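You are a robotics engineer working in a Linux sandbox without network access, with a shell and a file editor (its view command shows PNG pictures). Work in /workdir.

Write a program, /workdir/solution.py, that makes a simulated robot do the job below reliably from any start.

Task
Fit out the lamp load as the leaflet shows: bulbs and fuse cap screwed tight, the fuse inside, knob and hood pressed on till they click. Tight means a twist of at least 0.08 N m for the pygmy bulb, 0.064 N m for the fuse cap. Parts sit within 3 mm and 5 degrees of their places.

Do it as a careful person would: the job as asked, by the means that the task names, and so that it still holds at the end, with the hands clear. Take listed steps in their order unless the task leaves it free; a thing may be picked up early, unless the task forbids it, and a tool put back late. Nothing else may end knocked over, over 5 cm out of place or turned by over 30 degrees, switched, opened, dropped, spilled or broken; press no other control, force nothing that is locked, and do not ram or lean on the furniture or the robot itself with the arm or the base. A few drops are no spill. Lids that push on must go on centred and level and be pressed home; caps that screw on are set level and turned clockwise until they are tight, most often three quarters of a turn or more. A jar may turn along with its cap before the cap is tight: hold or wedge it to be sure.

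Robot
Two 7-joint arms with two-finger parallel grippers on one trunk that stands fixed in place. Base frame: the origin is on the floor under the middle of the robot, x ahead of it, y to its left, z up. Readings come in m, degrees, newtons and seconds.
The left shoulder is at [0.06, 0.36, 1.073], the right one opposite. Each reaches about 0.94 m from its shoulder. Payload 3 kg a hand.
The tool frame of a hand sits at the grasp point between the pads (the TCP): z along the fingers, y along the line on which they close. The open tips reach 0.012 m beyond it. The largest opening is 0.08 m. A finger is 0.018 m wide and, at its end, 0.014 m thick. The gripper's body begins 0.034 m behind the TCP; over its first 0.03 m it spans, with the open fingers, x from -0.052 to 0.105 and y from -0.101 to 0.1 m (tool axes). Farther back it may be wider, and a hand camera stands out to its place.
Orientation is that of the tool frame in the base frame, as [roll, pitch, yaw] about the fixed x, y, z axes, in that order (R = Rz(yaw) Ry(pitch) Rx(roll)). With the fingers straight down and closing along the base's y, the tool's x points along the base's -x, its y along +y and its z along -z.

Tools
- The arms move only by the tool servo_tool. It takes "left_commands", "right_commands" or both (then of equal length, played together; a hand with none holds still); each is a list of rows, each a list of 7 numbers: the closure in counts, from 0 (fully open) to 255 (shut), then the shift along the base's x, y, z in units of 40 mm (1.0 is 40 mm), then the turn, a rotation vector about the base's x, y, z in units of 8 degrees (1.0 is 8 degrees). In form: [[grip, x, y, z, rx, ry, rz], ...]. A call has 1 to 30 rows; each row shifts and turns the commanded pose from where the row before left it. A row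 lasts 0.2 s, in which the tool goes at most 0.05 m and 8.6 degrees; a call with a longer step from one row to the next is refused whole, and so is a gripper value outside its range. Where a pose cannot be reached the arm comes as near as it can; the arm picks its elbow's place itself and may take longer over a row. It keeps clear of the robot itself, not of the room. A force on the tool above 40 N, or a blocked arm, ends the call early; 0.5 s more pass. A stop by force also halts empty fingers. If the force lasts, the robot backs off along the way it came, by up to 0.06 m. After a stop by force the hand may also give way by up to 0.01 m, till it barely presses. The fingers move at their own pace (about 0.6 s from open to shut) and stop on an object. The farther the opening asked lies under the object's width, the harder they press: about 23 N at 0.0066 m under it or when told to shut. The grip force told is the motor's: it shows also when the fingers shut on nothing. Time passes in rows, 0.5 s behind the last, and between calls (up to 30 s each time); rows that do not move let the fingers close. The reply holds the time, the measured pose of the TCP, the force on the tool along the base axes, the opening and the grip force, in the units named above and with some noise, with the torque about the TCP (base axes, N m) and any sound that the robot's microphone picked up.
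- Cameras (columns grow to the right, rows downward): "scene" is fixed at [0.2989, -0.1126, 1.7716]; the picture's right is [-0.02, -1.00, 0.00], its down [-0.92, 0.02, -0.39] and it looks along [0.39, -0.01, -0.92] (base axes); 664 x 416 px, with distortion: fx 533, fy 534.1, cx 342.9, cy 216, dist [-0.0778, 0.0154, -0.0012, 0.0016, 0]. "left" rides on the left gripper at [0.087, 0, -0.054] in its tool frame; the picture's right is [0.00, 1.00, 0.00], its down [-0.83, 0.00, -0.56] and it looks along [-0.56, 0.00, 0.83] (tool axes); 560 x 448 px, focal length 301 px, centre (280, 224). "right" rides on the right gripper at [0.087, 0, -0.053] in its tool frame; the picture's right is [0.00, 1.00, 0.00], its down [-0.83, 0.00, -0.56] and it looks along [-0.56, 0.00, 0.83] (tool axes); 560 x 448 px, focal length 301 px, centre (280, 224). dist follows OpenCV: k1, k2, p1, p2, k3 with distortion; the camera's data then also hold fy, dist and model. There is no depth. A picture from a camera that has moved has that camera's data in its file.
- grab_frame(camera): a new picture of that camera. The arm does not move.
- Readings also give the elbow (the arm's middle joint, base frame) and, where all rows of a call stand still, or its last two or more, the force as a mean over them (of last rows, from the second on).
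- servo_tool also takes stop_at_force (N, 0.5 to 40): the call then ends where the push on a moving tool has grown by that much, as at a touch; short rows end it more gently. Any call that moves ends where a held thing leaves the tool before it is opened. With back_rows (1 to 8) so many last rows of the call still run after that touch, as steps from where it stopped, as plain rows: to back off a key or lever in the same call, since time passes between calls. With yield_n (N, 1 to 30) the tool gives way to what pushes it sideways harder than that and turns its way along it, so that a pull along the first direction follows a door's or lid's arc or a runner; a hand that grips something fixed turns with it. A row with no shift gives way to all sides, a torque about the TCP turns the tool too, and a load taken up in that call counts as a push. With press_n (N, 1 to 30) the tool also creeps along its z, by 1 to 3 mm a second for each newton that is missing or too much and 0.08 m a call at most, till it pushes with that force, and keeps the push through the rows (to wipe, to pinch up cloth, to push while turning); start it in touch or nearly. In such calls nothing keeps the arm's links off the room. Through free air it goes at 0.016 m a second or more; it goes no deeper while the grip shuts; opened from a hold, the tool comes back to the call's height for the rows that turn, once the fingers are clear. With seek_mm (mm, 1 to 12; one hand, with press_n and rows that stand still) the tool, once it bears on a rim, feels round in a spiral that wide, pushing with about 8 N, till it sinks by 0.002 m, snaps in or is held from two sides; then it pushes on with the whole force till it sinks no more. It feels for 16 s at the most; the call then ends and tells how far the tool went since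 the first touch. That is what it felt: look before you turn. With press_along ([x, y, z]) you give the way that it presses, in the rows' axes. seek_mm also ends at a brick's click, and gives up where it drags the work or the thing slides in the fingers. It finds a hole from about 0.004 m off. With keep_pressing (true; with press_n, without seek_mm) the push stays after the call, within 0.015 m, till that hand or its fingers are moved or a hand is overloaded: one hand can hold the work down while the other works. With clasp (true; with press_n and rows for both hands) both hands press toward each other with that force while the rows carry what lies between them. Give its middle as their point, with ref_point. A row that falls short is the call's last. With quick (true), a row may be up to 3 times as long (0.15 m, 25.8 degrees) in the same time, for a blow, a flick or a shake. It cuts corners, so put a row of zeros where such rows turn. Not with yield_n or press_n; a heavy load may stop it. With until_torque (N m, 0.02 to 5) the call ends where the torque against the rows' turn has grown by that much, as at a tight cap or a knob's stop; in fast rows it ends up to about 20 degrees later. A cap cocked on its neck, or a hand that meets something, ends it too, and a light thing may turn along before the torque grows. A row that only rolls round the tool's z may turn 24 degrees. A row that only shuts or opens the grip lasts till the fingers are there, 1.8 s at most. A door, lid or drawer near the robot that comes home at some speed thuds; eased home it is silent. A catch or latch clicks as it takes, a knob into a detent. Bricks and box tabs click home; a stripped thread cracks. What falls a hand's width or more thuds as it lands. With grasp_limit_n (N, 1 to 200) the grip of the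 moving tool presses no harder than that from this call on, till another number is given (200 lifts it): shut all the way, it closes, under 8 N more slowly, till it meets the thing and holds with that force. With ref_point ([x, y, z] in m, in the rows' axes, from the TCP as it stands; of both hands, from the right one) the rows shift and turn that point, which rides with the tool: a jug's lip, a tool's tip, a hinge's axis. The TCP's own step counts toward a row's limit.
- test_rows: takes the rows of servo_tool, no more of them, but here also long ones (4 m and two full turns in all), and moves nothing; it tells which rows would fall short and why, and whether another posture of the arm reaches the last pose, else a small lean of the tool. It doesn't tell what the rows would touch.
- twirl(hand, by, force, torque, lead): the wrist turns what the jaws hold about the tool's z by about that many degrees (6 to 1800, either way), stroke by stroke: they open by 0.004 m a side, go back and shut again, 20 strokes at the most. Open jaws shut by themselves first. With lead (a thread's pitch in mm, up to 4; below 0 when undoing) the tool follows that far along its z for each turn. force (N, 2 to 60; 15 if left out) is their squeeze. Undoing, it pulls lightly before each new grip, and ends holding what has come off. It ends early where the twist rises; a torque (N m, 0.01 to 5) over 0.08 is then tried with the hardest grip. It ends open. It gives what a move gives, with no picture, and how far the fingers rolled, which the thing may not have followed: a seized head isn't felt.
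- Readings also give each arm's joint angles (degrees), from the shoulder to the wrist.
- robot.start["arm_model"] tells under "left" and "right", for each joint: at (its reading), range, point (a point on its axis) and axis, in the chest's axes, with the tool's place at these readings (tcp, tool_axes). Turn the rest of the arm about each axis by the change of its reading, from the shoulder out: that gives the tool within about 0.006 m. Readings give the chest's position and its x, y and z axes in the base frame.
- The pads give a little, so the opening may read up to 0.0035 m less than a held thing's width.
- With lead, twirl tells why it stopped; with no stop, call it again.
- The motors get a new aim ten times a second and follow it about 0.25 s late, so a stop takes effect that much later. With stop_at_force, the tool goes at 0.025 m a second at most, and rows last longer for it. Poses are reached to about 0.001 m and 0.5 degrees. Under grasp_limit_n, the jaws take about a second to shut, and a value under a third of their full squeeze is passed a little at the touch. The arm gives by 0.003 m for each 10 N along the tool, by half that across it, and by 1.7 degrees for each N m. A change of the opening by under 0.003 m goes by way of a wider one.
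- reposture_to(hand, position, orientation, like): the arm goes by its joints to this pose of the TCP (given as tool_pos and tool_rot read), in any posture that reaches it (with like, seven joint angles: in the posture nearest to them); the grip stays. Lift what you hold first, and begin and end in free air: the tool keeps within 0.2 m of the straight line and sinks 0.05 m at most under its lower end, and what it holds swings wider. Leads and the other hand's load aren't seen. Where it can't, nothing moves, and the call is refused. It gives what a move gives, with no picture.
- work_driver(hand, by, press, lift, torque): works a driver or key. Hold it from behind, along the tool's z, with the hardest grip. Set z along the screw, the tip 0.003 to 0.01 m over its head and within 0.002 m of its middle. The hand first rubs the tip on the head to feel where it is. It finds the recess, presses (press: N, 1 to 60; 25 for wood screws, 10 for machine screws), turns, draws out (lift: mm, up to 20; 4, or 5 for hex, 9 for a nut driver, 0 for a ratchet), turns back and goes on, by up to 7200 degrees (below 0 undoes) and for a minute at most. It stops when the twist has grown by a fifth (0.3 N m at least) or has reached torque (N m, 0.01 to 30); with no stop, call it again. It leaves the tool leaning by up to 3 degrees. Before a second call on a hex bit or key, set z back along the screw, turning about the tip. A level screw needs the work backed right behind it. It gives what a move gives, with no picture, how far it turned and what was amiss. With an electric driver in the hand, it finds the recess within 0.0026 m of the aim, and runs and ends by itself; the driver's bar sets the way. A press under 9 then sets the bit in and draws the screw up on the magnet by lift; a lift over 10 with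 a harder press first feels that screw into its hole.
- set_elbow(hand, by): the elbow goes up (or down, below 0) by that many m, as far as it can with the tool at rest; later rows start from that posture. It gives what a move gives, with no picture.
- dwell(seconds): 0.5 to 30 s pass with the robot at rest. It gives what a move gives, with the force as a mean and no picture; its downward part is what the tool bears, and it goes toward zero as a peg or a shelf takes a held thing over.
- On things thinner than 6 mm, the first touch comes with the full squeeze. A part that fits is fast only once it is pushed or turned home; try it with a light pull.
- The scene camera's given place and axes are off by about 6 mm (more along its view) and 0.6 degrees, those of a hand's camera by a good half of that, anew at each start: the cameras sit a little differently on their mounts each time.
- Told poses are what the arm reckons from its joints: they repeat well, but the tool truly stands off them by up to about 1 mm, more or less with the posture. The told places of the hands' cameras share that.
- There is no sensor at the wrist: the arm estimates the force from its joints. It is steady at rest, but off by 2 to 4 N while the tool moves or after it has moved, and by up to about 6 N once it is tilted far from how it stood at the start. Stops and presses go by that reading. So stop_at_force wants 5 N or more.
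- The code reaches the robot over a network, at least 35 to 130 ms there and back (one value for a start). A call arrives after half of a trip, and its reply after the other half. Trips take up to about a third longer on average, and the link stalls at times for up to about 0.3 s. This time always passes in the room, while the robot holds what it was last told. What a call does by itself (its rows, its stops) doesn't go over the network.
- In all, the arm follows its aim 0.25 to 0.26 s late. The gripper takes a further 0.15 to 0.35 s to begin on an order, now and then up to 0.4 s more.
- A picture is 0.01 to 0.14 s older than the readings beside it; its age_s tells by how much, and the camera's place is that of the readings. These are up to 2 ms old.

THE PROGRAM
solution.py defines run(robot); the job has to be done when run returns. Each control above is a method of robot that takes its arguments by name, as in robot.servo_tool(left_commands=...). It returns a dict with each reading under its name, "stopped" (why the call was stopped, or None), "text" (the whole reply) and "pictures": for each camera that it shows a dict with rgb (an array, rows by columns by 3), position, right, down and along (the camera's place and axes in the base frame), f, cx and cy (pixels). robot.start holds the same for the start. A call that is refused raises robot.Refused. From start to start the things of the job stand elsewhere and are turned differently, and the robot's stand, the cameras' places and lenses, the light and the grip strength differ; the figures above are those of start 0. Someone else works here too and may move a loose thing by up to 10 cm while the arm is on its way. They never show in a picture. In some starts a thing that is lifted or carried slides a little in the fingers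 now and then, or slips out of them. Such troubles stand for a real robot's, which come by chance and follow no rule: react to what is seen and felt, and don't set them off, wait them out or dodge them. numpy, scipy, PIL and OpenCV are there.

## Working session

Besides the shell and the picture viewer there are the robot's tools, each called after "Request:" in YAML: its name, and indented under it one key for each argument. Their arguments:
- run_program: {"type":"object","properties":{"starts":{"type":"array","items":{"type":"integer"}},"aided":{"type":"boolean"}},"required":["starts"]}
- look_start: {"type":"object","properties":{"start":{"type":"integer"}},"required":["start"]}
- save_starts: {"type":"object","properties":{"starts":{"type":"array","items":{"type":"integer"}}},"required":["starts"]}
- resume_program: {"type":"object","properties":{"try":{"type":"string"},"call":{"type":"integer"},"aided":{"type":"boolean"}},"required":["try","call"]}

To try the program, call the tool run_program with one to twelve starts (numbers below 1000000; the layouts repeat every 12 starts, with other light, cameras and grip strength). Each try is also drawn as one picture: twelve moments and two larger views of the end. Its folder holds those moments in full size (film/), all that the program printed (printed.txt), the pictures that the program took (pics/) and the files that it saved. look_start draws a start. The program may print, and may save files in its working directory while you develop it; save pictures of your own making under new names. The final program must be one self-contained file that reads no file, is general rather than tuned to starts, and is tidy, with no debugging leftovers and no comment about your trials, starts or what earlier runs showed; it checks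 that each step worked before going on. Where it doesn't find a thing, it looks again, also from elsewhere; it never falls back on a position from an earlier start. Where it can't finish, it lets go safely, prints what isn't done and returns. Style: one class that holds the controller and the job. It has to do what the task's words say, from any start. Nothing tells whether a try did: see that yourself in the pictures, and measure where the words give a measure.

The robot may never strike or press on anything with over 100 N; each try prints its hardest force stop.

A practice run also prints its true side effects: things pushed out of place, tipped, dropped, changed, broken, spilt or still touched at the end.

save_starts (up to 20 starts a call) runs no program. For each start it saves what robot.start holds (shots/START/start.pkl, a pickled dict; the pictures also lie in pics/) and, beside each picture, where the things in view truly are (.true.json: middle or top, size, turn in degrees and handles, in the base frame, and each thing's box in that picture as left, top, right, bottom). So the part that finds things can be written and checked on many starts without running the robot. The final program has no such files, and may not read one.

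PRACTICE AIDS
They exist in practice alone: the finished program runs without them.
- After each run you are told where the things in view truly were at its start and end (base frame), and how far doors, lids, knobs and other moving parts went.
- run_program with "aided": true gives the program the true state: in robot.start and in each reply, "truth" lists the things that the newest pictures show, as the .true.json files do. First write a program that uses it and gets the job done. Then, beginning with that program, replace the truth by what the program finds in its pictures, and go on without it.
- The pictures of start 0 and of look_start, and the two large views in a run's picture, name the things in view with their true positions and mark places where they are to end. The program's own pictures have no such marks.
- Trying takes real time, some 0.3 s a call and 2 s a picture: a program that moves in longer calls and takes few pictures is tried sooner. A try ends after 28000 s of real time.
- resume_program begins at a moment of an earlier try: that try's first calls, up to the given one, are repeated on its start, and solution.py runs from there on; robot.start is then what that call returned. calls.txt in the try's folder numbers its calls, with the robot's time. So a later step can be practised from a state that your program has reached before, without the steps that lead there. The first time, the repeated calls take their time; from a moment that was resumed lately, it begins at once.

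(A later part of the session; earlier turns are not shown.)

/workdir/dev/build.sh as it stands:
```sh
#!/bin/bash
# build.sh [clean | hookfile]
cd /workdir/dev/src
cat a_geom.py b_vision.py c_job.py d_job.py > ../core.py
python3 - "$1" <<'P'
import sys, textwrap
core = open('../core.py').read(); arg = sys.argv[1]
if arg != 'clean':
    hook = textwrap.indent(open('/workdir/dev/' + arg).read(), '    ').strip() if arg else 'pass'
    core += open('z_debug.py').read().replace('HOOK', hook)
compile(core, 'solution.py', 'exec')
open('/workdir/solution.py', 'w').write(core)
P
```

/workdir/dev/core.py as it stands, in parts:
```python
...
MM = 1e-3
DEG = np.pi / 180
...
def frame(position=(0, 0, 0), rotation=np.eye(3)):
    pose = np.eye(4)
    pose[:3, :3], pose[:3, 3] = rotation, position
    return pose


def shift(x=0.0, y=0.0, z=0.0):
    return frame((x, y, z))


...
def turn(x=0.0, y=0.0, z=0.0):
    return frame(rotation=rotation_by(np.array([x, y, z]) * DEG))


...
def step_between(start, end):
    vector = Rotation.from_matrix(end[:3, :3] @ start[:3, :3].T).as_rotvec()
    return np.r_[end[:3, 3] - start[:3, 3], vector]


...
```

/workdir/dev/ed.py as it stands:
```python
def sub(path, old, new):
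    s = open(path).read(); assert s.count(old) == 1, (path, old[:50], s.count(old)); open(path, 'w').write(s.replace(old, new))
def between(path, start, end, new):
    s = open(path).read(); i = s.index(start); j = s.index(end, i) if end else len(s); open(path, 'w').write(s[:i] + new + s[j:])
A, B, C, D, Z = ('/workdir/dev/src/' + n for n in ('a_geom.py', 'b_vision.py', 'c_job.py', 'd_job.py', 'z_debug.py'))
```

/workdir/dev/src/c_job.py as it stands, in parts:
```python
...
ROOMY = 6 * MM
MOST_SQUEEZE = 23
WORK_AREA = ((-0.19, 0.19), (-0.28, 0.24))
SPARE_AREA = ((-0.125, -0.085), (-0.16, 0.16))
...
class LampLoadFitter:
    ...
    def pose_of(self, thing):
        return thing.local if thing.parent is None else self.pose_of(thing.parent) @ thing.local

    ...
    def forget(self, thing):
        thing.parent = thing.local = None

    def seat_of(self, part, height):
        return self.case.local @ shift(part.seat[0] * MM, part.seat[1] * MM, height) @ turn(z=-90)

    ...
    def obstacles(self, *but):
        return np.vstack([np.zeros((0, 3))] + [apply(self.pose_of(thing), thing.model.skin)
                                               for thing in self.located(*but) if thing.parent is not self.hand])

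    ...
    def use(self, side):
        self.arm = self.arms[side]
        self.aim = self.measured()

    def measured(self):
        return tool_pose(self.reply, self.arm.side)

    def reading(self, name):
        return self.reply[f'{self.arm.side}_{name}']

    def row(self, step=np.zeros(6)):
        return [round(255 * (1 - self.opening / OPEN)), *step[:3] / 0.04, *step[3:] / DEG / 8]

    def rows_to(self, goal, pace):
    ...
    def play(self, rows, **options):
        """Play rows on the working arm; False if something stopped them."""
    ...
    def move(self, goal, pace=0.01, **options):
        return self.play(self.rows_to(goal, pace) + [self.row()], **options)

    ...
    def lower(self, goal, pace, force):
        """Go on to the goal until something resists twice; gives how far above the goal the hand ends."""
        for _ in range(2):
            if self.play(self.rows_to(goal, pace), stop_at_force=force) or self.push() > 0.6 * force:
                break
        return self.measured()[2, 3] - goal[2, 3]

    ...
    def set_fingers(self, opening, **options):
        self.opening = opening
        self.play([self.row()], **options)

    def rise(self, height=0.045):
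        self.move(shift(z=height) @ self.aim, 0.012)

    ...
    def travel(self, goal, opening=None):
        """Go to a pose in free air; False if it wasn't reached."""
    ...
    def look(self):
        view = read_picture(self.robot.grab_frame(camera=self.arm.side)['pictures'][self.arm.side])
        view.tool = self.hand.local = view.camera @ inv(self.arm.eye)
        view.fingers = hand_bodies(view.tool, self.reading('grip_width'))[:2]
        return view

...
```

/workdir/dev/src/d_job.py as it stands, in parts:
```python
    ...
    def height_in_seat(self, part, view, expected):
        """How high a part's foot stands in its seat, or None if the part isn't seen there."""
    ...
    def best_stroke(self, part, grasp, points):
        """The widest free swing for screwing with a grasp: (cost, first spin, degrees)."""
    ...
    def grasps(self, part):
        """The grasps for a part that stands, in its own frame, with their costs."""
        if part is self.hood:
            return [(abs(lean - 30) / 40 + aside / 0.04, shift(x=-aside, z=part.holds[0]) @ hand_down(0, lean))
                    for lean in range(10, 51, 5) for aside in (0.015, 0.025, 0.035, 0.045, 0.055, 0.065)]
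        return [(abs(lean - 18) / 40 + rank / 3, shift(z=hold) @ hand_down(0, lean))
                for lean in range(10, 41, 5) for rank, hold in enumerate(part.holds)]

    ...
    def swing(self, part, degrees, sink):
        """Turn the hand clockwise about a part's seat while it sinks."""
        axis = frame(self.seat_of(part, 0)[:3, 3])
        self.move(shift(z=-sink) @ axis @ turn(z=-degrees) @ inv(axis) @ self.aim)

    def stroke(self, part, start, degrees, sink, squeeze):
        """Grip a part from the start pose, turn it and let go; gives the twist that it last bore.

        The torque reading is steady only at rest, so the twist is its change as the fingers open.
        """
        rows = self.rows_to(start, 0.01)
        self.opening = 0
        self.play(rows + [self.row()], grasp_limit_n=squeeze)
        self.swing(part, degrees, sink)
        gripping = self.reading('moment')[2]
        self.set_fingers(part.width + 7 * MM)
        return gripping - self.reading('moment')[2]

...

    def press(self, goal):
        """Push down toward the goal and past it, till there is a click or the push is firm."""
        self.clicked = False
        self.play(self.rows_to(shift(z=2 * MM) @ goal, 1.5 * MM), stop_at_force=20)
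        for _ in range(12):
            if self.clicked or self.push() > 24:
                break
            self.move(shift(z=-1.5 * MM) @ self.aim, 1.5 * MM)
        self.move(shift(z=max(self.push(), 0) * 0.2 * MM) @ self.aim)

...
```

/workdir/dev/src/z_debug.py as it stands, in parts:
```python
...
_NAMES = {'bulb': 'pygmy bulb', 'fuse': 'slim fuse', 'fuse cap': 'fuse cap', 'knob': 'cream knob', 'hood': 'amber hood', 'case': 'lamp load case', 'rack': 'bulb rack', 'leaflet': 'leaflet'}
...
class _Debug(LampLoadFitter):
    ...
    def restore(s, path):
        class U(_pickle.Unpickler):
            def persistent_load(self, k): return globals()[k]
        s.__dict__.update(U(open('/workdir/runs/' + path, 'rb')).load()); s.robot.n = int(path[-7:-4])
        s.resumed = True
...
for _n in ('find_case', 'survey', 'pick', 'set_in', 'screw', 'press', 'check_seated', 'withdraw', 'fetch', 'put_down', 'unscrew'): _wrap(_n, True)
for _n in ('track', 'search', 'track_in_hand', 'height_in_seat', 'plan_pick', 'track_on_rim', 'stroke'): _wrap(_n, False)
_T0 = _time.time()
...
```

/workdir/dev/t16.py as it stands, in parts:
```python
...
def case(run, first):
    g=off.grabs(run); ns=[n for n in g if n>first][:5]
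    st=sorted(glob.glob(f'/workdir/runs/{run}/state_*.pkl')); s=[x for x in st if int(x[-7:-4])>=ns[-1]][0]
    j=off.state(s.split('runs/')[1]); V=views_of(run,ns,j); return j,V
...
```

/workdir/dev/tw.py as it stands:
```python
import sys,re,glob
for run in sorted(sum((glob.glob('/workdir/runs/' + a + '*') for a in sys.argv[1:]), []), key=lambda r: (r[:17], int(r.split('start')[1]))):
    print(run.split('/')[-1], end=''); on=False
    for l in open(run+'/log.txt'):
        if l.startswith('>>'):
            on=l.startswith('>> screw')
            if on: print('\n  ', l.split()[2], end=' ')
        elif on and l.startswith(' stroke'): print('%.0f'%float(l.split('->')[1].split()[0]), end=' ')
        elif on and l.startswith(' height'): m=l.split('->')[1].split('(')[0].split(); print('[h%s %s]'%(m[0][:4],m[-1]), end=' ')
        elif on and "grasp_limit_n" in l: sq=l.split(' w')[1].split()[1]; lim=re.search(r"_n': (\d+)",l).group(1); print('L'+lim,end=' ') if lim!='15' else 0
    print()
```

```bash
cd /workdir/dev; cat > h_twist.py <<'E'
job.restore('032_start49/state_035.pkl'); job.reply = robot.start; job.use('left'); job.hand.local = job.measured()
part = job.bulbs[0]; job.case.local = shift(-0.0, 0, 0) @ job.case.local
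axis = frame(job.seat_of(part, 0)[:3, 3]); mid = job.aim.copy(); job.opening = part.width + 7 * MM
def test(angle, squeeze=15):
    job.move(shift(z=job.aim[2, 3] - mid[2, 3]) @ mid); job.set_fingers(0, grasp_limit_n=squeeze); m0 = job.reading('moment')[2]
    job.swing(part, angle, 0); m1 = job.reading('moment')[2]
    job.set_fingers(part.width + 7 * MM); m2 = job.reading('moment')[2]
    return '%4.0f/%4.0f' % ((m1 - m0) * 1e3, (m1 - m2) * 1e3)
for angle in (4, 8): print('free', angle, *[test(angle) for _ in range(8)])
for _ in range(4):
    start = axis @ turn(z=22) @ inv(axis) @ shift(z=job.aim[2, 3] - mid[2, 3]) @ mid
    job.stroke(part, start, 96, 0.6 * MM if _ < 3 else 0, 15)
for angle in (2, 4, 8, 16): print('stop', angle, *[test(angle) for _ in range(8)])
return
E
./build.sh h_twist.py
```

```text
(no output)
```

Request:
resume_program:
  try: "032_start49"
  call: 57
  aided: true

```text
start 49: the program ran to its end; ended at 432 s after 204 calls; force stops 0; side effects: none; picture: runs/033_start49/film.png
truly, at the start (base frame, m): slim fuse middle [0.876, 0.194, 0.76], turned -97.0 degrees; pygmy bulb middle [0.736, 0.211, 0.771], turned -97.0 degrees; pygmy bulb middle [0.782, 0.205, 0.771], turned -97.0 degrees; pygmy bulb middle [0.829, 0.2, 0.771], turned -97.0 degrees; fuse cap middle [0.697, 0.14, 0.753], turned -66.0 degrees; cream knob middle [0.697, 0.068, 0.749], turned -98.0 degrees; amber hood middle [0.741, -0.094, 0.78], turned 5.0 degrees; test button middle [0.527, 0.936, 0.796], slid to -0.0 (shut 0.0, open 0.002); soldering iron middle [0.66, 0.5, 0.802], turned 0.0 degrees; red tray middle [0.615, 0.855, 0.771], turned -88.0 degrees; tester power switch middle [0.531, 0.98, 0.798], slid to 0.0 (shut 0.0,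 open 0.01); leaflet middle [0.899, -0.383, 0.873], turned -90.0 degrees; triac tester middle [0.555, 0.985, 0.778], turned -96.0 degrees; brass wool middle [0.7, 0.6, 0.783], slid to -0.0 (shut 0.0, open 0.012); brass wool pot middle [0.7, 0.6, 0.775], turned -90.0 degrees; lamp load case middle [0.795, 0.06, 0.772], turned -90.0 degrees
truly, at the end (base frame, m): pygmy bulb middle [0.817, 0.016, 0.816], turned 130.0 degrees; fuse cap middle [0.697, 0.14, 0.753], turned -66.0 degrees; cream knob middle [0.697, 0.068, 0.749], turned -98.0 degrees; amber hood middle [0.741, -0.094, 0.78], turned 5.0 degrees; lamp load case middle [0.796, 0.06, 0.772], turned -91.0 degrees; bulb rack middle [0.805, 0.202, 0.748], turned -97.0 degrees; top drawer unit drawer middle [0.833, 0.06, 0.623], slid to 0.0 (shut 0.0, open 0.485); film capacitor middle [1.083, 0.028, 0.839], turned -71.0 degrees; film capacitor middle [1.083, -0.038, 0.839], turned -108.0 degrees; film capacitor middle [1.083, 0.09, 0.839], turned -99.0 degrees; film capacitor middle [1.095, 0.059, 0.839], turned -85.0 degrees; heat sink middle [1.092, 0.08, 0.759], turned -95.0 degrees; film capacitor middle [1.083, -0.1, 0.839], turned -80.0 degrees; film capacitor middle [1.094, -0.069, 0.839], turned -94.0 degrees; middle middle parts cabinet drawer middle [1.115, 0.06, 0.856], slid to 0.0 (shut 0.0, open 0.125); heat sink middle [1.091, -0.09, 0.759], turned -90.0 degrees
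truly, parts that move: test button slides from 0 (shut) to 2 (open) mm: -0 at the start, -0 to -0 on the way, -0 at the end; tester power switch slides from 0 (shut) to 10 (open) mm: 0 at the start, 0 to 0 on the way, 0 at the end; brass wool slides from 0 (shut) to 12 (open) mm: -0 at the start, -0 to -0 on the way, -0 at the end; top drawer unit drawer slides from 0 (shut) to 485 (open) mm: 0 at the start, 0 to 0 on the way, 0 at the end; top middle parts cabinet drawer slides from 0 (shut) to 125 (open) mm: 0 at the start, 0 to 0 on the way, 0 at the end; middle middle parts cabinet drawer slides from 0 (shut) to 125 (open) mm: 0 at the start, 0 to 0 on the way, 0 at the end; middle left parts cabinet drawer slides from 0 (shut) to 125 (open) mm: 0 at the start, 0 to 0 on the way, 0 at the end; top left parts cabinet drawer slides from 0 (shut) to 125 (open) mm: 0 at the start, 0 to 0 on the way, 0 at the end
free 4   90/  20  -80/  10  -30/ -10  -40/ -10  -20/ -30  -90/ -40  -70/ -20   80/ -10
free 8   40/   0  -40/ -20  -30/ -10 -150/  30  -60/ -40  -70/  40  -40/   0  -60/  20
stop 2  250/ 300  270/ 320  250/ 240  280/ 340  260/ 270  310/ 310  260/ 340  270/ 250
stop 4  320/ 230  140/ 240  210/ 180  320/ 250  150/ 180  180/ 320  150/ 240  160/ 140
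stop 8   50/ 200   90/ 130  140/ 160  150/ 180  100/ 200   80/ 130   80/ 170  140/ 220
stop 16  -20/ 130   90/ -60   10/  50   30/ 150   10/   0   50/  30   10/ 110   10/  70
```

```bash
cd /workdir/dev; python3 - <<'E'
import sys; sys.path.insert(0,'/workdir/dev')
from ed import *
between(D, "    def stroke(self, part, start, degrees, sink, squeeze):", "    def press(self, goal):", '''    def stroke(self, part, start, degrees, sink):
        """Open the fingers, go back to the start pose, grip the part afresh and turn it."""
        self.opening = part.width + 7 * MM
        rows = [self.row()] + self.rows_to(start, 0.01)
        self.opening = 0
        self.play(rows + [self.row()], grasp_limit_n=part.squeeze)
        self.swing(part, degrees, sink)

    def twist(self, part):
        """The twist that a part bears in a short turn: the change of the torque as the fingers let go."""
        self.stroke(part, self.aim, 2.5, 0)
        gripping = self.reading('moment')[2]
        self.set_fingers(part.width + 7 * MM)
        return gripping - self.reading('moment')[2]

    def screw(self, part):
        """Screw a part in, stroke by stroke, till it is seen to be down and felt to be tight."""
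        points = self.obstacles(part)
        grasp = min(self.grasps(part), key=lambda option: option[0] + self.best_stroke(part, option[1], points)[0])[1]
        cost, spin, degrees = self.best_stroke(part, grasp, points)
        if cost == np.inf:
            raise RuntimeError(f'there is no room to turn the {part.name}')
        height, opening, sink = part.local[2, 3], part.width + 7 * MM, part.pitch * degrees / 360

        def tool(by=0):
            return self.seat_of(part, height) @ turn(z=spin - by) @ grasp

        change = step_between(self.aim, tool(degrees))
        if norm(change[:3]) > 2 * MM or norm(change[3:5]) > 4 * DEG or abs(change[5]) > 9 * DEG:
            self.rise(0.03)
            if not (self.travel(shift(z=0.03) @ tool(), opening) and self.lower(tool(), 0.005, 8) < 2 * MM):
                self.rise()
                return self.forget(part)
        for _ in range(8):
            for _ in range(int(np.clip(np.ceil((height - part.home) / sink), 1, 300 // degrees))):
                self.stroke(part, tool(), degrees, np.clip(height - part.home, 0, sink))
                height = max(height - sink, part.home)
            self.set_fingers(opening)
            self.move(tool(np.clip(spin - 90, 0, degrees)))  # from the front no neighbour hides the part
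            height = self.height_in_seat(part, self.look(), height)
            if height is None:
                self.rise()
                return self.forget(part)
            if height < part.home + 1.2 * MM and self.twist(part) > TWIST_MARGIN * part.twist:
                part.done = True
                return self.rise()
        self.rise()
        raise RuntimeError(f'the {part.name} does not screw tight')

''')
sub(C, "MOST_SQUEEZE = 23\n", "TWIST_MARGIN = 1.5\n")
sub(Z, "'track_on_rim', 'stroke')", "'track_on_rim', 'twist')")
E
sed -i "s/ stroke'/ twist'/" tw.py
grep ">> " ../runs/030_start56/log.txt | head -30; grep -n "until_torque" ../runs/030_start56/log.txt | cut -c1-60
```

```text
>> find_case  #1 3s wall 3
>> survey bulb #11 22s wall 74
>> pick bulb #13 48s wall 92
>> set_in bulb #21 60s wall 105
>> screw bulb #28 73s wall 129
>> survey bulb #60 175s wall 272
>> pick bulb #62 178s wall 277
>> set_in bulb #70 194s wall 291
>> screw bulb #77 206s wall 315
>> survey bulb #107 300s wall 437
>> pick bulb #109 304s wall 442
>> set_in bulb #117 315s wall 455
>> screw bulb #135 337s wall 496
>> survey fuse #187 473s wall 690
>> pick fuse #189 478s wall 695
>> set_in fuse #197 490s wall 707
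>> check_seated fuse #205 501s wall 723
>> survey fuse cap #207 503s wall 726
>> pick fuse cap #209 506s wall 731
>> set_in fuse cap #217 519s wall 744
>> screw fuse cap #237 543s wall 783
>> survey knob #264 631s wall 920
>> pick knob #266 635s wall 924
>> set_in knob #274 646s wall 935
>> press  #283 656s wall 952
>> check_seated knob #288 662s wall 961
>> survey hood #290 664s wall 964
>> pick hood #292 668s wall 968
>> set_in hood #300 679s wall 980
>> press  #312 696s wall 1009
97:   #55 167s servo5 {'until_torque': 0.11} (815.9 14.6 832
169:   #102 293s servo5 {'until_torque': 0.11} (818.1 101.6 
278:   #182 465s servo5 {'until_torque': 0.11} (818.1 57.6 8
401:   #259 622s servo5 {'until_torque': 0.09} (767.2 116.8 
```

```bash
cd /workdir/dev; cat > h_twist.py <<'E'
job.restore('030_start56/state_264.pkl'); job.reply = robot.start; job.use('left'); job.hand.local = job.measured()
for part in (job.cap, job.bulbs[0]):
    points = job.obstacles(part)
    grasp = min(job.grasps(part), key=lambda option: option[0] + job.best_stroke(part, option[1], points)[0])[1]
    tool = job.seat_of(part, part.home) @ turn(z=95) @ grasp
    job.travel(shift(z=0.03) @ tool, part.width + 7 * MM); job.lower(tool, 0.005, 8)
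    for part.squeeze in (8, 10, 12, 15, 20, 25, 30, 36, 45):
        out = []
        for _ in range(2):
            job.move(tool); out.append('%.2f' % job.twist(part))
        print(part.name, part.squeeze, *out)
    job.rise()
return
E
./build.sh h_twist.py
```

```text
(no output)
```

Request:
resume_program:
  try: "030_start56"
  call: 264
  aided: true

```text
start 56: the program ran to its end; ended at 835 s after 150 calls; force stops 0; side effects: none; picture: runs/034_start56/film.png
truly, at the start (base frame, m): pygmy bulb middle [0.666, 0.206, 0.771], turned -85.0 degrees; pygmy bulb middle [0.713, 0.211, 0.771], turned -85.0 degrees; pygmy bulb middle [0.759, 0.215, 0.771], turned -85.0 degrees; fuse cap middle [0.705, 0.08, 0.753], turned -124.0 degrees; cream knob middle [0.671, 0.028, 0.749], turned -129.0 degrees; amber hood middle [0.737, -0.087, 0.78], turned 0.0 degrees; iron cord middle [0.658, 0.429, 0.767]; soldering iron middle [0.66, 0.5, 0.802], turned 0.0 degrees; leaflet middle [0.931, -0.384, 0.873], turned -92.0 degrees; bulb rack middle [0.735, 0.213, 0.748], turned -85.0 degrees; iron rest middle [0.671, 0.5, 0.789], turned -90.0 degrees; lamp load case middle [0.795, 0.06, 0.772], turned -90.0 degrees
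truly, at the end (base frame, m): pygmy bulb middle [0.815, 0.014, 0.816], turned 125.0 degrees; pygmy bulb middle [0.818, 0.102, 0.816], turned 134.0 degrees; pygmy bulb middle [0.817, 0.058, 0.816], turned 65.0 degrees; fuse cap middle [0.767, 0.117, 0.801], turned -80.0 degrees; cream knob middle [0.671, 0.028, 0.749], turned -129.0 degrees; amber hood middle [0.737, -0.087, 0.78], turned 0.0 degrees; lamp load case middle [0.795, 0.059, 0.772], turned -92.0 degrees; bulb rack middle [0.735, 0.213, 0.748], turned -85.0 degrees; top drawer unit drawer middle [0.833, 0.06, 0.623], slid to 0.0 (shut 0.0, open 0.485); film capacitor middle [1.083, 0.028, 0.839], turned -71.0 degrees; film capacitor middle [1.083, -0.038, 0.839], turned -108.0 degrees; film capacitor middle [1.083, 0.09, 0.839], turned -99.0 degrees; film capacitor middle [1.095, 0.059, 0.839], turned -85.0 degrees; film capacitor middle [1.083, -0.1, 0.839], turned -80.0 degrees; film capacitor middle [1.094, -0.069, 0.839], turned -94.0 degrees; heat sink middle [1.092, 0.04, 0.759], turned -85.0 degrees
truly, parts that move: top drawer unit drawer slides from 0 (shut) to 485 (open) mm: 0 at the start, 0 to 0 on the way, 0 at the end; brass wool slides from 0 (shut) to 12 (open) mm: -0 at the start, -0 to -0 on the way, -0 at the end; middle drawer unit drawer slides from 0 (shut) to 485 (open) mm: 0 at the start, 0 to 0 on the way, 0 at the end
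fuse cap 8 -0.02 0.17
fuse cap 10 -0.01 0.08
fuse cap 12 0.03 0.05
fuse cap 15 0.16 0.03
fuse cap 20 0.13 0.27
fuse cap 25 0.09 0.07
fuse cap 30 0.24 0.14
fuse cap 36 0.14 0.25
fuse cap 45 0.37 0.18
bulb 8 0.28 0.09
bulb 10 0.03 0.02
bulb 12 0.05 0.13
bulb 15 0.11 0.03
bulb 20 0.10 0.15
bulb 25 0.29 0.11
bulb 30 0.13 0.04
bulb 36 0.41 -0.10
bulb 45 0.17 0.23
```

```bash
cd /workdir/dev; grep "heard\|stopped" ../runs/034_start56/log.txt | cut -c1-250
```

```text
(no output)
```

```bash
cd /workdir/dev; sed -n 1,60p ../runs/034_start56/log.txt | cut -c1-165 | sed "s/\['head.*//"; grep -n "servo" ../runs/033_start49/log.txt | sed -n 77,92p | cut -c1-165
```

```text
   #265 637s servo11  (768.0 117.1 841.4) 20/3 F 2.0 1.3 1.9 Mz -0.12 E(329 276 1238) w31.5 0.1 off 0.5 -0.2 0.5|-0.2 0.3 -0.1 
   #266 639s servo7 {'stop_at_force': 8} (767.9 117.0 811.4) 20/3 F 1.4 -0.9 1.1 Mz 0.14 E(338 274 1221) w31.5 0.1 off 0.4 -0.3 0.5|-0.2 0.3 -0.0 
   #267 641s servo2  (767.9 117.0 811.4) 20/3 F 1.2 -0.9 1.2 Mz 0.1 E(338 274 1221) w31.5 0.1 off 0.4 -0.3 0.5|-0.2 0.3 -0.0 
   #268 643s servo3 {'grasp_limit_n': 8} (767.8 117.0 811.4) 20/3 F 1.1 -0.7 1.1 Mz 0.14 E(338 274 1221) w23.6 5.1 off 0.3 -0.3 0.5|-0.2 0.3 -0.0 
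   #269 644s servo2  (767.8 117.0 811.4) 20/0 F 1.3 1.0 1.6 Mz 0.0 E(339 278 1221) w23.5 8.6 off 0.3 -0.3 0.5|-0.2 0.3 0.1 
   #270 646s servo1  (767.8 117.0 811.4) 20/0 F 0.9 1.0 1.8 Mz 0.02 E(339 278 1221) w30.5 0.1 off 0.3 -0.3 0.5|-0.2 0.3 0.1 
 twist fuse cap -> -20.0  (767.5 117.3 786.9) h-92.1 t0.0   cpu 12.2
   #271 647s servo2  (767.8 117.1 811.3) 20/3 F -0.1 0.5 1.7 Mz -0.13 E(338 274 1221) w30.5 0.0 off 0.3 -0.2 0.4|-0.2 0.3 -0.0 
   #272 649s servo3 {'grasp_limit_n': 8} (767.8 117.0 811.3) 20/3 F -0.1 0.2 2.8 Mz -0.08 E(338 274 1221) w23.6 9.4 off 0.3 -0.3 0.4|-0.2 0.3 -0.0 
   #273 650s servo2  (767.4 117.0 811.3) 20/0 F -0.7 1.0 3.3 Mz 0.09 E(339 278 1221) w23.5 8.7 off -0.1 -0.3 0.4|-0.2 0.4 -0.0 
   #274 651s servo1  (767.4 117.1 811.2) 20/0 F -0.1 1.5 2.8 Mz -0.08 E(339 277 1222) w30.5 0.1 off -0.1 -0.2 0.3|-0.1 0.1 -0.0 
 twist fuse cap -> 170.0  (767.5 117.3 786.9) h-92.1 t0.0   cpu 10.0
   #275 652s servo2  (767.4 117.1 811.2) 20/3 F 1.2 1.3 3.2 Mz -0.11 E(338 273 1222) w30.5 0.0 off -0.1 -0.2 0.3|-0.2 0.1 -0.1 
   #276 654s servo3 {'grasp_limit_n': 10} (767.4 117.1 811.2) 20/3 F 1.6 0.7 2.7 Mz -0.1 E(338 273 1222) w23.6 9.8 off -0.1 -0.2 0.3|-0.1 0.1 -0.2 
   #277 655s servo2  (767.6 117.0 811.2) 20/1 F 0.3 0.1 3.6 Mz -0.14 E(339 276 1221) w23.5 9.4 off 0.1 -0.3 0.3|0.0 0.1 0.2 
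   #278 656s servo1  (767.6 117.0 811.1) 20/1 F 0.8 0.5 3.6 Mz -0.13 E(339 276 1221) w30.5 0.0 off 0.1 -0.3 0.2|0.0 0.1 0.2 
 twist fuse cap -> -10.0  (767.5 117.3 786.9) h-92.1 t0.0   cpu 10.5
   #279 657s servo2  (767.7 117.2 811.1) 20/3 F 1.3 0.4 1.5 Mz 0.05 E(338 273 1221) w30.5 0.0 off 0.2 -0.1 0.2|-0.1 0.1 -0.1 
   #280 659s servo3 {'grasp_limit_n': 10} (767.7 117.1 811.1) 20/3 F 1.3 -0.5 1.6 Mz 0.06 E(338 273 1221) w23.6 9.6 off 0.2 -0.2 0.2|0.0 0.1 -0.1 
   #281 660s servo2  (768.0 117.1 811.1) 20/1 F 2.4 0.0 2.8 Mz 0.03 E(339 276 1221) w23.5 8.1 off 0.5 -0.2 0.2|0.0 0.1 0.3 
   #282 662s servo1  (767.9 117.1 811.0) 20/1 F 1.4 0.9 2.9 Mz -0.05 E(339 276 1221) w30.5 0.1 off 0.4 -0.2 0.1|0.0 0.1 0.3 
 twist fuse cap -> 80.0  (767.5 117.3 786.9) h-92.1 t0.0   cpu 10.7
   #283 662s servo2  (768.0 117.1 811.1) 20/3 F 1.4 -0.6 3.1 Mz 0.09 E(338 272 1221) w30.5 0.1 off 0.5 -0.2 0.2|0.0 0.1 0.2 
   #284 664s servo3 {'grasp_limit_n': 12} (768.0 117.1 811.0) 20/3 F 1.3 -0.6 3.2 Mz 0.1 E(337 272 1221) w23.6 9.0 off 0.5 -0.2 0.1|0.0 0.1 0.2 
   #285 666s servo2  (768.0 117.1 811.0) 20/1 F 1.3 -0.5 1.3 Mz 0.05 E(339 276 1221) w23.5 9.0 off 0.5 -0.2 0.1|0.0 -0.0 0.2 
   #286 666s servo1  (768.0 117.1 810.9) 20/1 F 0.6 -0.2 1.3 Mz 0.02 E(339 276 1221) w30.5 0.1 off 0.5 -0.2 -0.0|0.0 -0.0 0.2 
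 twist fuse cap -> 30.0  (767.5 117.3 786.9) h-92.1 t0.0   cpu 10.0
   #287 668s servo2  (767.9 117.3 811.1) 20/3 F 1.3 0.1 1.9 Mz 0.05 E(337 272 1221) w30.5 0.1 off 0.4 -0.0 0.2|-0.1 -0.0 0.1 
   #288 670s servo3 {'grasp_limit_n': 12} (768.0 117.1 811.2) 20/3 F 1.6 -0.4 1.8 Mz -0.06 E(337 272 1221) w23.6 9.9 off 0.5 -0.2 0.3|-0.2 -0.0 0.1 
   #289 671s servo2  (767.7 117.1 811.2) 20/0 F -0.3 -1.3 2.1 Mz -0.1 E(339 276 1221) w23.5 8.6 off 0.2 -0.2 0.3|-0.1 -0.0 -0.0 
   #290 672s servo1  (767.7 117.2 811.2) 20/0 F 0.0 -0.9 1.9 Mz -0.15 E(339 276 1221) w30.5 0.0 off 0.2 -0.1 0.3|-0.1 -0.0 -0.0 
 twist fuse cap -> 50.0  (767.5 117.3 786.9) h-92.1 t0.0   cpu 11.2
   #291 673s servo2  (767.7 116.9 811.2) 20/3 F 0.3 0.0 -0.7 Mz -0.15 E(337 272 1221) w30.5 0.1 off 0.2 -0.4 0.3|-0.2 -0.0 -0.0 
   #292 675s servo3 {'grasp_limit_n': 15} (767.7 117.1 811.2) 20/3 F 1.1 -0.3 0.1 Mz -0.2 E(337 273 1221) w23.5 13.4 off 0.2 -0.2 0.3|-0.2 -0.0 -0.1 
   #293 676s servo2  (767.5 117.1 811.2) 20/0 F 0.6 -0.6 0.0 Mz 0.06 E(338 276 1222) w23.5 12.7 off -0.0 -0.2 0.3|-0.1 -0.0 0.1 
   #294 677s servo1  (767.4 117.2 811.1) 20/0 F 0.4 0.0 0.4 Mz -0.1 E(338 276 1222) w30.5 0.1 off -0.1 -0.1 0.2|-0.1 -0.0 0.1 
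 twist fuse cap -> 160.0  (767.5 117.3 786.9) h-92.1 t0.0   cpu 11.0
   #295 678s servo2  (767.5 117.4 811.1) 20/3 F 0.3 0.6 1.0 Mz -0.09 E(337 273 1222) w30.5 0.1 off -0.0 0.1 0.2|-0.2 -0.0 -0.1 
   #296 680s servo3 {'grasp_limit_n': 15} (767.5 117.2 811.1) 20/3 F 0.5 0.5 0.9 Mz -0.08 E(337 272 1221) w23.5 13.2 off -0.0 -0.1 0.2|0.0 -0.0 -0.3 
   #297 681s servo2  (767.8 117.2 811.1) 20/1 F 1.5 -0.2 2.6 Mz 0.01 E(338 275 1221) w23.5 13.5 off 0.3 -0.1 0.2|0.0 0.1 0.3 
   #298 682s servo1  (767.8 117.2 811.0) 20/0 F 0.7 0.5 1.2 Mz -0.02 E(339 276 1221) w30.5 0.1 off 0.3 -0.1 0.1|0.0 0.1 0.0 
 twist fuse cap -> 30.0  (767.5 117.3 786.9) h-92.1 t0.0   cpu 10.3
   #299 683s servo2  (767.8 117.0 811.0) 20/3 F 1.3 -0.2 2.6 Mz 0.01 E(337 272 1221) w30.5 0.0 off 0.3 -0.3 0.1|-0.1 0.1 0.1 
   #300 685s servo3 {'grasp_limit_n': 20} (767.8 117.2 811.0) 20/3 F 1.7 -0.3 3.2 Mz 0.02 E(337 272 1221) w23.5 17.2 off 0.3 -0.1 0.1|-0.1 0.1 -0.0 
   #301 686s servo2  (767.9 117.2 811.0) 20/1 F 0.8 -0.4 1.8 Mz 0.1 E(338 275 1221) w23.4 17.0 off 0.4 -0.1 0.1|0.0 0.1 0.3 
   #302 688s servo1  (767.8 117.3 810.9) 20/0 F 0.6 -0.3 0.5 Mz -0.03 E(339 276 1221) w30.4 0.0 off 0.3 -0.0 -0.0|0.0 0.1 0.0 
 twist fuse cap -> 130.0  (767.5 117.3 786.9) h-92.1 t0.0   cpu 11.6
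   #303 689s servo2  (767.9 117.0 811.0) 20/3 F -0.1 -0.5 2.5 Mz -0.07 E(337 272 1221) w30.4 0.1 off 0.4 -0.3 0.1|-0.1 0.1 -0.2 
   #304 690s servo3 {'grasp_limit_n': 20} (767.9 117.2 811.1) 20/3 F 1.4 0.2 1.9 Mz 0.0 E(337 272 1221) w23.5 16.8 off 0.4 -0.1 0.2|-0.1 0.1 -0.1 
   #305 691s servo2  (767.9 117.2 811.1) 20/1 F 1.2 -0.6 1.9 Mz 0.15 E(338 275 1221) w23.4 16.5 off 0.4 -0.1 0.2|0.0 0.1 0.2 
   #306 693s servo1  (767.9 117.2 811.1) 20/0 F 1.0 0.9 1.8 Mz -0.12 E(338 275 1221) w30.4 0.1 off 0.4 -0.1 0.2|0.1 0.1 0.2 
 twist fuse cap -> 270.0  (767.5 117.3 786.9) h-92.1 t0.0   cpu 10.2
   #307 694s servo2  (768.0 117.2 811.0) 20/3 F 0.3 1.3 1.9 Mz -0.2 E(337 271 1221) w30.4 0.0 off 0.5 -0.1 0.1|0.1 0.1 0.1 
   #308 696s servo3 {'grasp_limit_n': 25} (767.9 117.2 811.0) 20/3 F 1.2 1.9 2.0 Mz -0.33 E(337 271 1221) w23.4 21.6 off 0.4 -0.1 0.1|0.2 0.1 -0.1 
   #309 697s servo2  (768.1 117.2 811.0) 20/1 F 1.7 0.2 1.9 Mz 0.16 E(338 274 1221) w23.3 21.9 off 0.6 -0.1 0.1|0.2 -0.0 0.4 
   #310 698s servo1  (768.1 117.3 810.9) 20/0 F 0.9 0.4 1.9 Mz 0.07 E(338 275 1221) w30.2 0.0 off 0.6 -0.0 -0.0|0.1 -0.0 -0.1 
 twist fuse cap -> 90.0  (767.5 117.3 786.9) h-92.1 t0.0   cpu 10.5
   #311 699s servo2  (768.0 117.2 811.3) 20/3 F 0.4 1.7 0.3 Mz -0.17 E(337 271 1221) w30.2 0.0 off 0.5 -0.1 0.4|0.1 -0.0 -0.0 
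   #312 701s servo3 {'grasp_limit_n': 25} (768.0 117.3 811.1) 20/3 F 1.1 1.3 1.0 Mz -0.15 E(337 271 1221) w23.4 22.0 off 0.5 -0.0 0.2|0.2 -0.0 -0.2 
   #313 702s servo2  (768.1 117.2 811.1) 20/1 F 2.0 1.5 0.6 Mz -0.04 E(338 274 1221) w23.3 21.4 off 0.6 -0.1 0.2|0.2 -0.1 0.3 
81:   #112 262s servo10  (817.4 15.8 831.7) 20/-1 F 0.1 -0.5 1.0 Mz -0.19 E(366 262 1133) w32.0 0.1 off 0.4 -0.3 -0.5|0.4 0.2 -0.2 
82:   #113 264s servo1 {'grasp_limit_n': 15} (817.5 15.6 832.1) 20/-0 F 0.3 -0.5 1.3 Mz -0.08 E(366 262 1133) w25.1 15.5 off 0.5 -0.5 -0.1|0.3 0.2 -0.1 
83:   #114 265s servo2  (817.5 15.6 832.1) 20/-2 F 0.0 -0.9 1.4 Mz 0.17 E(366 263 1133) w25.1 15.9 off 0.5 -0.5 -0.1|0.3 0.2 0.3 
84:   #115 266s servo1  (817.5 15.6 832.1) 20/-3 F -0.3 -0.1 1.4 Mz -0.13 E(366 264 1133) w32.0 0.1 off 0.5 -0.5 -0.1|0.3 0.2 -0.2 
85:   #116 267s servo2  (817.6 15.8 832.2) 20/-1 F -0.2 -0.3 0.9 Mz -0.17 E(366 262 1133) w32.0 0.1 off 0.6 -0.3 -0.0|0.3 0.2 -0.3 
86:   #117 269s servo1 {'grasp_limit_n': 15} (817.6 15.6 832.1) 20/-1 F -0.5 -0.5 0.9 Mz -0.12 E(366 262 1133) w25.1 14.8 off 0.6 -0.5 -0.1|0.4 0.2 -0.2 
87:   #118 270s servo2  (817.5 15.6 832.1) 20/-2 F -0.6 -1.1 0.7 Mz 0.15 E(366 263 1133) w25.1 14.9 off 0.5 -0.5 -0.1|0.4 0.2 0.2 
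88:   #119 271s servo1  (817.5 15.7 832.1) 20/-3 F -0.7 -0.4 0.6 Mz -0.17 E(366 264 1133) w32.0 0.1 off 0.5 -0.4 -0.1|0.4 0.2 -0.3 
89:   #120 272s servo2  (817.6 15.6 832.2) 20/-1 F -0.9 -0.8 0.6 Mz -0.13 E(366 262 1133) w32.0 0.1 off 0.6 -0.5 -0.0|0.3 0.2 -0.3 
90:   #121 273s servo1 {'grasp_limit_n': 15} (817.0 15.7 831.9) 20/-1 F -0.7 -1.1 1.3 Mz -0.11 E(366 262 1134) w25.1 15.1 off 0.0 -0.4 -0.3|0.3 0.2 -0.3 
91:   #122 274s servo2  (817.0 15.6 831.9) 20/-2 F -0.5 -0.8 1.5 Mz 0.14 E(366 263 1134) w25.1 15.2 off 0.0 -0.5 -0.3|0.4 0.2 0.4 
92:   #123 275s servo1  (817.0 15.7 831.9) 20/-2 F -0.3 -0.7 1.5 Mz -0.1 E(366 264 1134) w32.0 0.0 off 0.0 -0.4 -0.3|0.3 0.2 0.0 
93:   #124 276s servo2  (817.2 16.0 832.0) 20/-1 F 0.1 -0.7 1.9 Mz -0.06 E(365 262 1134) w32.0 0.2 off 0.2 -0.1 -0.2|0.3 0.2 -0.2 
94:   #125 278s servo1 {'grasp_limit_n': 15} (817.2 15.7 832.1) 20/-1 F -0.3 -0.7 1.9 Mz -0.07 E(365 261 1133) w25.1 15.5 off 0.2 -0.4 -0.1|0.3 0.2 -0.2 
95:   #126 279s servo2  (817.2 15.7 832.1) 20/-2 F -0.4 -0.8 2.4 Mz 0.21 E(366 263 1134) w25.1 15.8 off 0.2 -0.4 -0.1|0.3 0.2 0.5 
96:   #127 281s servo1  (817.1 15.5 832.1) 20/-3 F -0.5 -0.1 2.1 Mz -0.13 E(366 264 1134) w32.0 0.1 off 0.1 -0.6 -0.1|0.3 0.2 -0.3 
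```

```bash
cd /workdir/dev; cat > h_twist.py <<'E'
job.restore('030_start56/state_264.pkl'); job.reply = robot.start; job.use('left'); job.hand.local = job.measured()
def test(angle, squeeze=15):
    job.move(tool); job.set_fingers(0, grasp_limit_n=squeeze); m0 = job.reading('moment')[2]
    job.swing(part, angle, 0); m1 = job.reading('moment')[2]
    job.set_fingers(part.width + 7 * MM); m2 = job.reading('moment')[2]
    return '%4.0f/%4.0f' % ((m1 - m0) * 1e3, (m1 - m2) * 1e3)
for part in (job.cap, job.bulbs[0]):
    points = job.obstacles(part)
    grasp = min(job.grasps(part), key=lambda option: option[0] + job.best_stroke(part, option[1], points)[0])[1]
    tool = job.seat_of(part, part.home) @ turn(z=95) @ grasp
    job.travel(shift(z=0.03) @ tool, part.width + 7 * MM); job.lower(tool, 0.005, 8)
    for angle in (1.5, 2.5, 4, 6, 8, 12, 2): print(part.name, angle, *[test(angle) for _ in range(6)])
    job.rise()
return
E
./build.sh h_twist.py
```

```text
(no output)
```

Request:
resume_program:
  try: "030_start56"
  call: 264
  aided: true

```text
start 56: the program ran to its end; ended at 1052 s after 342 calls; force stops 0; side effects: none; picture: runs/035_start56/film.png
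truly, at the start (base frame, m): pygmy bulb middle [0.666, 0.206, 0.771], turned -85.0 degrees; pygmy bulb middle [0.713, 0.211, 0.771], turned -85.0 degrees; pygmy bulb middle [0.759, 0.215, 0.771], turned -85.0 degrees; fuse cap middle [0.705, 0.08, 0.753], turned -124.0 degrees; cream knob middle [0.671, 0.028, 0.749], turned -129.0 degrees; amber hood middle [0.737, -0.087, 0.78], turned 0.0 degrees; iron cord middle [0.658, 0.429, 0.767]; soldering iron middle [0.66, 0.5, 0.802], turned 0.0 degrees; leaflet middle [0.931, -0.384, 0.873], turned -92.0 degrees; bulb rack middle [0.735, 0.213, 0.748], turned -85.0 degrees; iron rest middle [0.671, 0.5, 0.789], turned -90.0 degrees; lamp load case middle [0.795, 0.06, 0.772], turned -90.0 degrees
truly, at the end (base frame, m): pygmy bulb middle [0.814, 0.013, 0.816], turned 124.0 degrees; pygmy bulb middle [0.817, 0.101, 0.816], turned 133.0 degrees; pygmy bulb middle [0.816, 0.057, 0.816], turned 65.0 degrees; fuse cap middle [0.767, 0.117, 0.801], turned -81.0 degrees; cream knob middle [0.671, 0.028, 0.749], turned -129.0 degrees; amber hood middle [0.737, -0.087, 0.78], turned 0.0 degrees; lamp load case middle [0.794, 0.058, 0.772], turned -92.0 degrees; bulb rack middle [0.735, 0.213, 0.748], turned -85.0 degrees; top drawer unit drawer middle [0.833, 0.06, 0.623], slid to 0.0 (shut 0.0, open 0.485); film capacitor middle [1.083, -0.038, 0.839], turned -108.0 degrees; film capacitor middle [1.083, -0.1, 0.839], turned -80.0 degrees; film capacitor middle [1.094, -0.069, 0.839], turned -94.0 degrees; middle middle parts cabinet drawer middle [1.115, 0.06, 0.856], slid to 0.0 (shut 0.0, open 0.125); heat sink middle [1.092, 0.08, 0.759], turned -95.0 degrees; top middle parts cabinet drawer middle [1.115, 0.06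, 0.94], slid to 0.0 (shut 0.0, open 0.125); middle right parts cabinet drawer middle [1.115, -0.07, 0.856], slid to 0.0 (shut 0.0, open 0.125)
truly, parts that move: top drawer unit drawer slides from 0 (shut) to 485 (open) mm: 0 at the start, 0 to 0 on the way, 0 at the end; middle middle parts cabinet drawer slides from 0 (shut) to 125 (open) mm: 0 at the start, 0 to 0 on the way, 0 at the end; middle left parts cabinet drawer slides from 0 (shut) to 125 (open) mm: 0 at the start, 0 to 0 on the way, 0 at the end; bottom middle parts cabinet drawer slides from 0 (shut) to 125 (open) mm: 0 at the start, 0 to 0 on the way, 0 at the end; middle right parts cabinet drawer slides from 0 (shut) to 125 (open) mm: 0 at the start, 0 to 0 on the way, 0 at the end; top middle parts cabinet drawer slides from 0 (shut) to 125 (open) mm: 0 at the start, 0 to 0 on the way, 0 at the end
fuse cap 1.5   50/  20    0/  20   30/ -60  100/  80  190/  80  190/ -30
fuse cap 2.5  240/  80 -180/  30  170/ 130 -110/  80  310/  50  160/ 170
fuse cap 4   10/  90  380/ 320  100/  20  200/ -10  200/  20  180/ 130
fuse cap 6  200/ 220  120/  10   70/ -40   70/ -40  370/  70   90/ -50
fuse cap 8  140/  20   40/-160  250/ 170   50/  30   40/  40   40/ -20
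fuse cap 12  110/  60  -70/ -90   90/ -60   60/ 100  190/ -10  320/  30
fuse cap 2   70/  60  -50/  60  -90/ -10 -100/-110 -120/  50   40/ 130
bulb 1.5  100/ 250  180/ 180  -80/ -10  170/  50  260/  70   60/ 140
bulb 2.5   40/ 130  150/  30  140/ 180  370/ 110   80/ 150  220/  90
bulb 4  260/ 110 -120/ 100   20/  20   10/ 120  -40/  70  340/  80
bulb 6  180/  60  -20/  10  100/   0  -40/  40   30/  40   40/  50
bulb 8  -30/  50  330/  80    0/ 110  330/ 100  100/  80  110/ 130
bulb 12  150/ 140  200/ 410   80/ 190  420/ 160  180/ 240  110/ 150
bulb 2  140/  40  -90/  70  130/ -20  210/  90 -100/  50   60/ -40
```

```bash
cd /workdir/dev; cat > h_twist.py <<'E'
job.restore('030_start56/state_264.pkl'); job.reply = robot.start; job.use('left'); job.hand.local = job.measured()
def yaw():
    job.look(); m = job.pose_of(part)[:2, 3]
    c = [t for t in job.robot.truth if t['name'] == _NAMES[part.name] and norm(np.array(t['centre'][:2]) - m) < 0.02]
    return c[0]['yaw'] if c else None
for part in (job.cap, job.bulbs[0]):
    points = job.obstacles(part)
    grasp = min(job.grasps(part), key=lambda option: option[0] + job.best_stroke(part, option[1], points)[0])[1]
    tool = job.seat_of(part, part.home) @ turn(z=70) @ grasp
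    job.travel(shift(z=0.03) @ tool, part.width + 7 * MM); job.lower(tool, 0.005, 8)
    y0 = yaw(); print(part.name, y0)
    for sq in (1, 2, 3, 4, 6, 8, 10, 12, 15, 18, 22):
        job.set_fingers(0, grasp_limit_n=sq); job.play([job.row()] * 3); f = job.reading('grasp_force'); job.swing(part, -25, 0); job.set_fingers(part.width + 7 * MM); job.move(tool)
        y = yaw(); print('   squeeze', sq, f, 'yaw', y)
        if y is not None and abs(y - y0) > 8: break
    job.rise()
return
E
./build.sh h_twist.py
```

```text
(no output)
```

Request:
resume_program:
  try: "030_start56"
  call: 264
  aided: true

```text
start 56: the program ran to its end; ended at 746 s after 80 calls; force stops 0; side effects: none; picture: runs/036_start56/film.png
truly, at the start (base frame, m): pygmy bulb middle [0.666, 0.206, 0.771], turned -85.0 degrees; pygmy bulb middle [0.713, 0.211, 0.771], turned -85.0 degrees; pygmy bulb middle [0.759, 0.215, 0.771], turned -85.0 degrees; fuse cap middle [0.705, 0.08, 0.753], turned -124.0 degrees; cream knob middle [0.671, 0.028, 0.749], turned -129.0 degrees; amber hood middle [0.737, -0.087, 0.78], turned 0.0 degrees; iron cord middle [0.658, 0.429, 0.767]; soldering iron middle [0.66, 0.5, 0.802], turned 0.0 degrees; leaflet middle [0.931, -0.384, 0.873], turned -92.0 degrees; bulb rack middle [0.735, 0.213, 0.748], turned -85.0 degrees; iron rest middle [0.671, 0.5, 0.789], turned -90.0 degrees; lamp load case middle [0.795, 0.06, 0.772], turned -90.0 degrees
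truly, at the end (base frame, m): pygmy bulb middle [0.814, 0.015, 0.816], turned 154.0 degrees; pygmy bulb middle [0.817, 0.103, 0.816], turned 134.0 degrees; pygmy bulb middle [0.816, 0.059, 0.816], turned 65.0 degrees; fuse cap middle [0.766, 0.119, 0.801], turned -50.0 degrees; cream knob middle [0.671, 0.028, 0.749], turned -129.0 degrees; amber hood middle [0.737, -0.087, 0.78], turned 0.0 degrees; lamp load case middle [0.794, 0.06, 0.772], turned -92.0 degrees; bulb rack middle [0.735, 0.213, 0.748], turned -85.0 degrees; top drawer unit drawer middle [0.833, 0.06, 0.623], slid to 0.0 (shut 0.0, open 0.485); film capacitor middle [1.083, -0.038, 0.839], turned -108.0 degrees; film capacitor middle [1.083, 0.09, 0.839], turned -99.0 degrees; film capacitor middle [1.083, -0.1, 0.839], turned -80.0 degrees; film capacitor middle [1.094, -0.069, 0.839], turned -94.0 degrees; heat sink middle [1.092, 0.04, 0.759], turned -85.0 degrees; middle middle parts cabinet drawer middle [1.115, 0.06, 0.856], slid to 0.0 (shut 0.0, open 0.125); middle right parts cabinet drawer middle [1.115, -0.07, 0.856], slid to 0.0 (shut 0.0, open 0.125)
truly, parts that move: top drawer unit drawer slides from 0 (shut) to 485 (open) mm: 0 at the start, 0 to 0 on the way, 0 at the end; middle middle parts cabinet drawer slides from 0 (shut) to 125 (open) mm: 0 at the start, 0 to 0 on the way, 0 at the end; middle left parts cabinet drawer slides from 0 (shut) to 125 (open) mm: 0 at the start, 0 to 0 on the way, 0 at the end; bottom middle parts cabinet drawer slides from 0 (shut) to 125 (open) mm: 0 at the start, 0 to 0 on the way, 0 at the end; middle right parts cabinet drawer slides from 0 (shut) to 125 (open) mm: 0 at the start, 0 to 0 on the way, 0 at the end
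fuse cap -81.0
   squeeze 1 4.9 yaw -80.0
   squeeze 2 4.9 yaw -78.0
   squeeze 3 5.3 yaw -77.0
   squeeze 4 5.1 yaw -76.0
   squeeze 6 4.8 yaw -75.0
   squeeze 8 9.1 yaw -51.0
bulb 125.0
   squeeze 1 4.8 yaw 125.0
   squeeze 2 5.5 yaw 126.0
   squeeze 3 2.1 yaw 126.0
   squeeze 4 4.0 yaw 127.0
   squeeze 6 5.4 yaw 129.0
   squeeze 8 10.4 yaw 154.0
```

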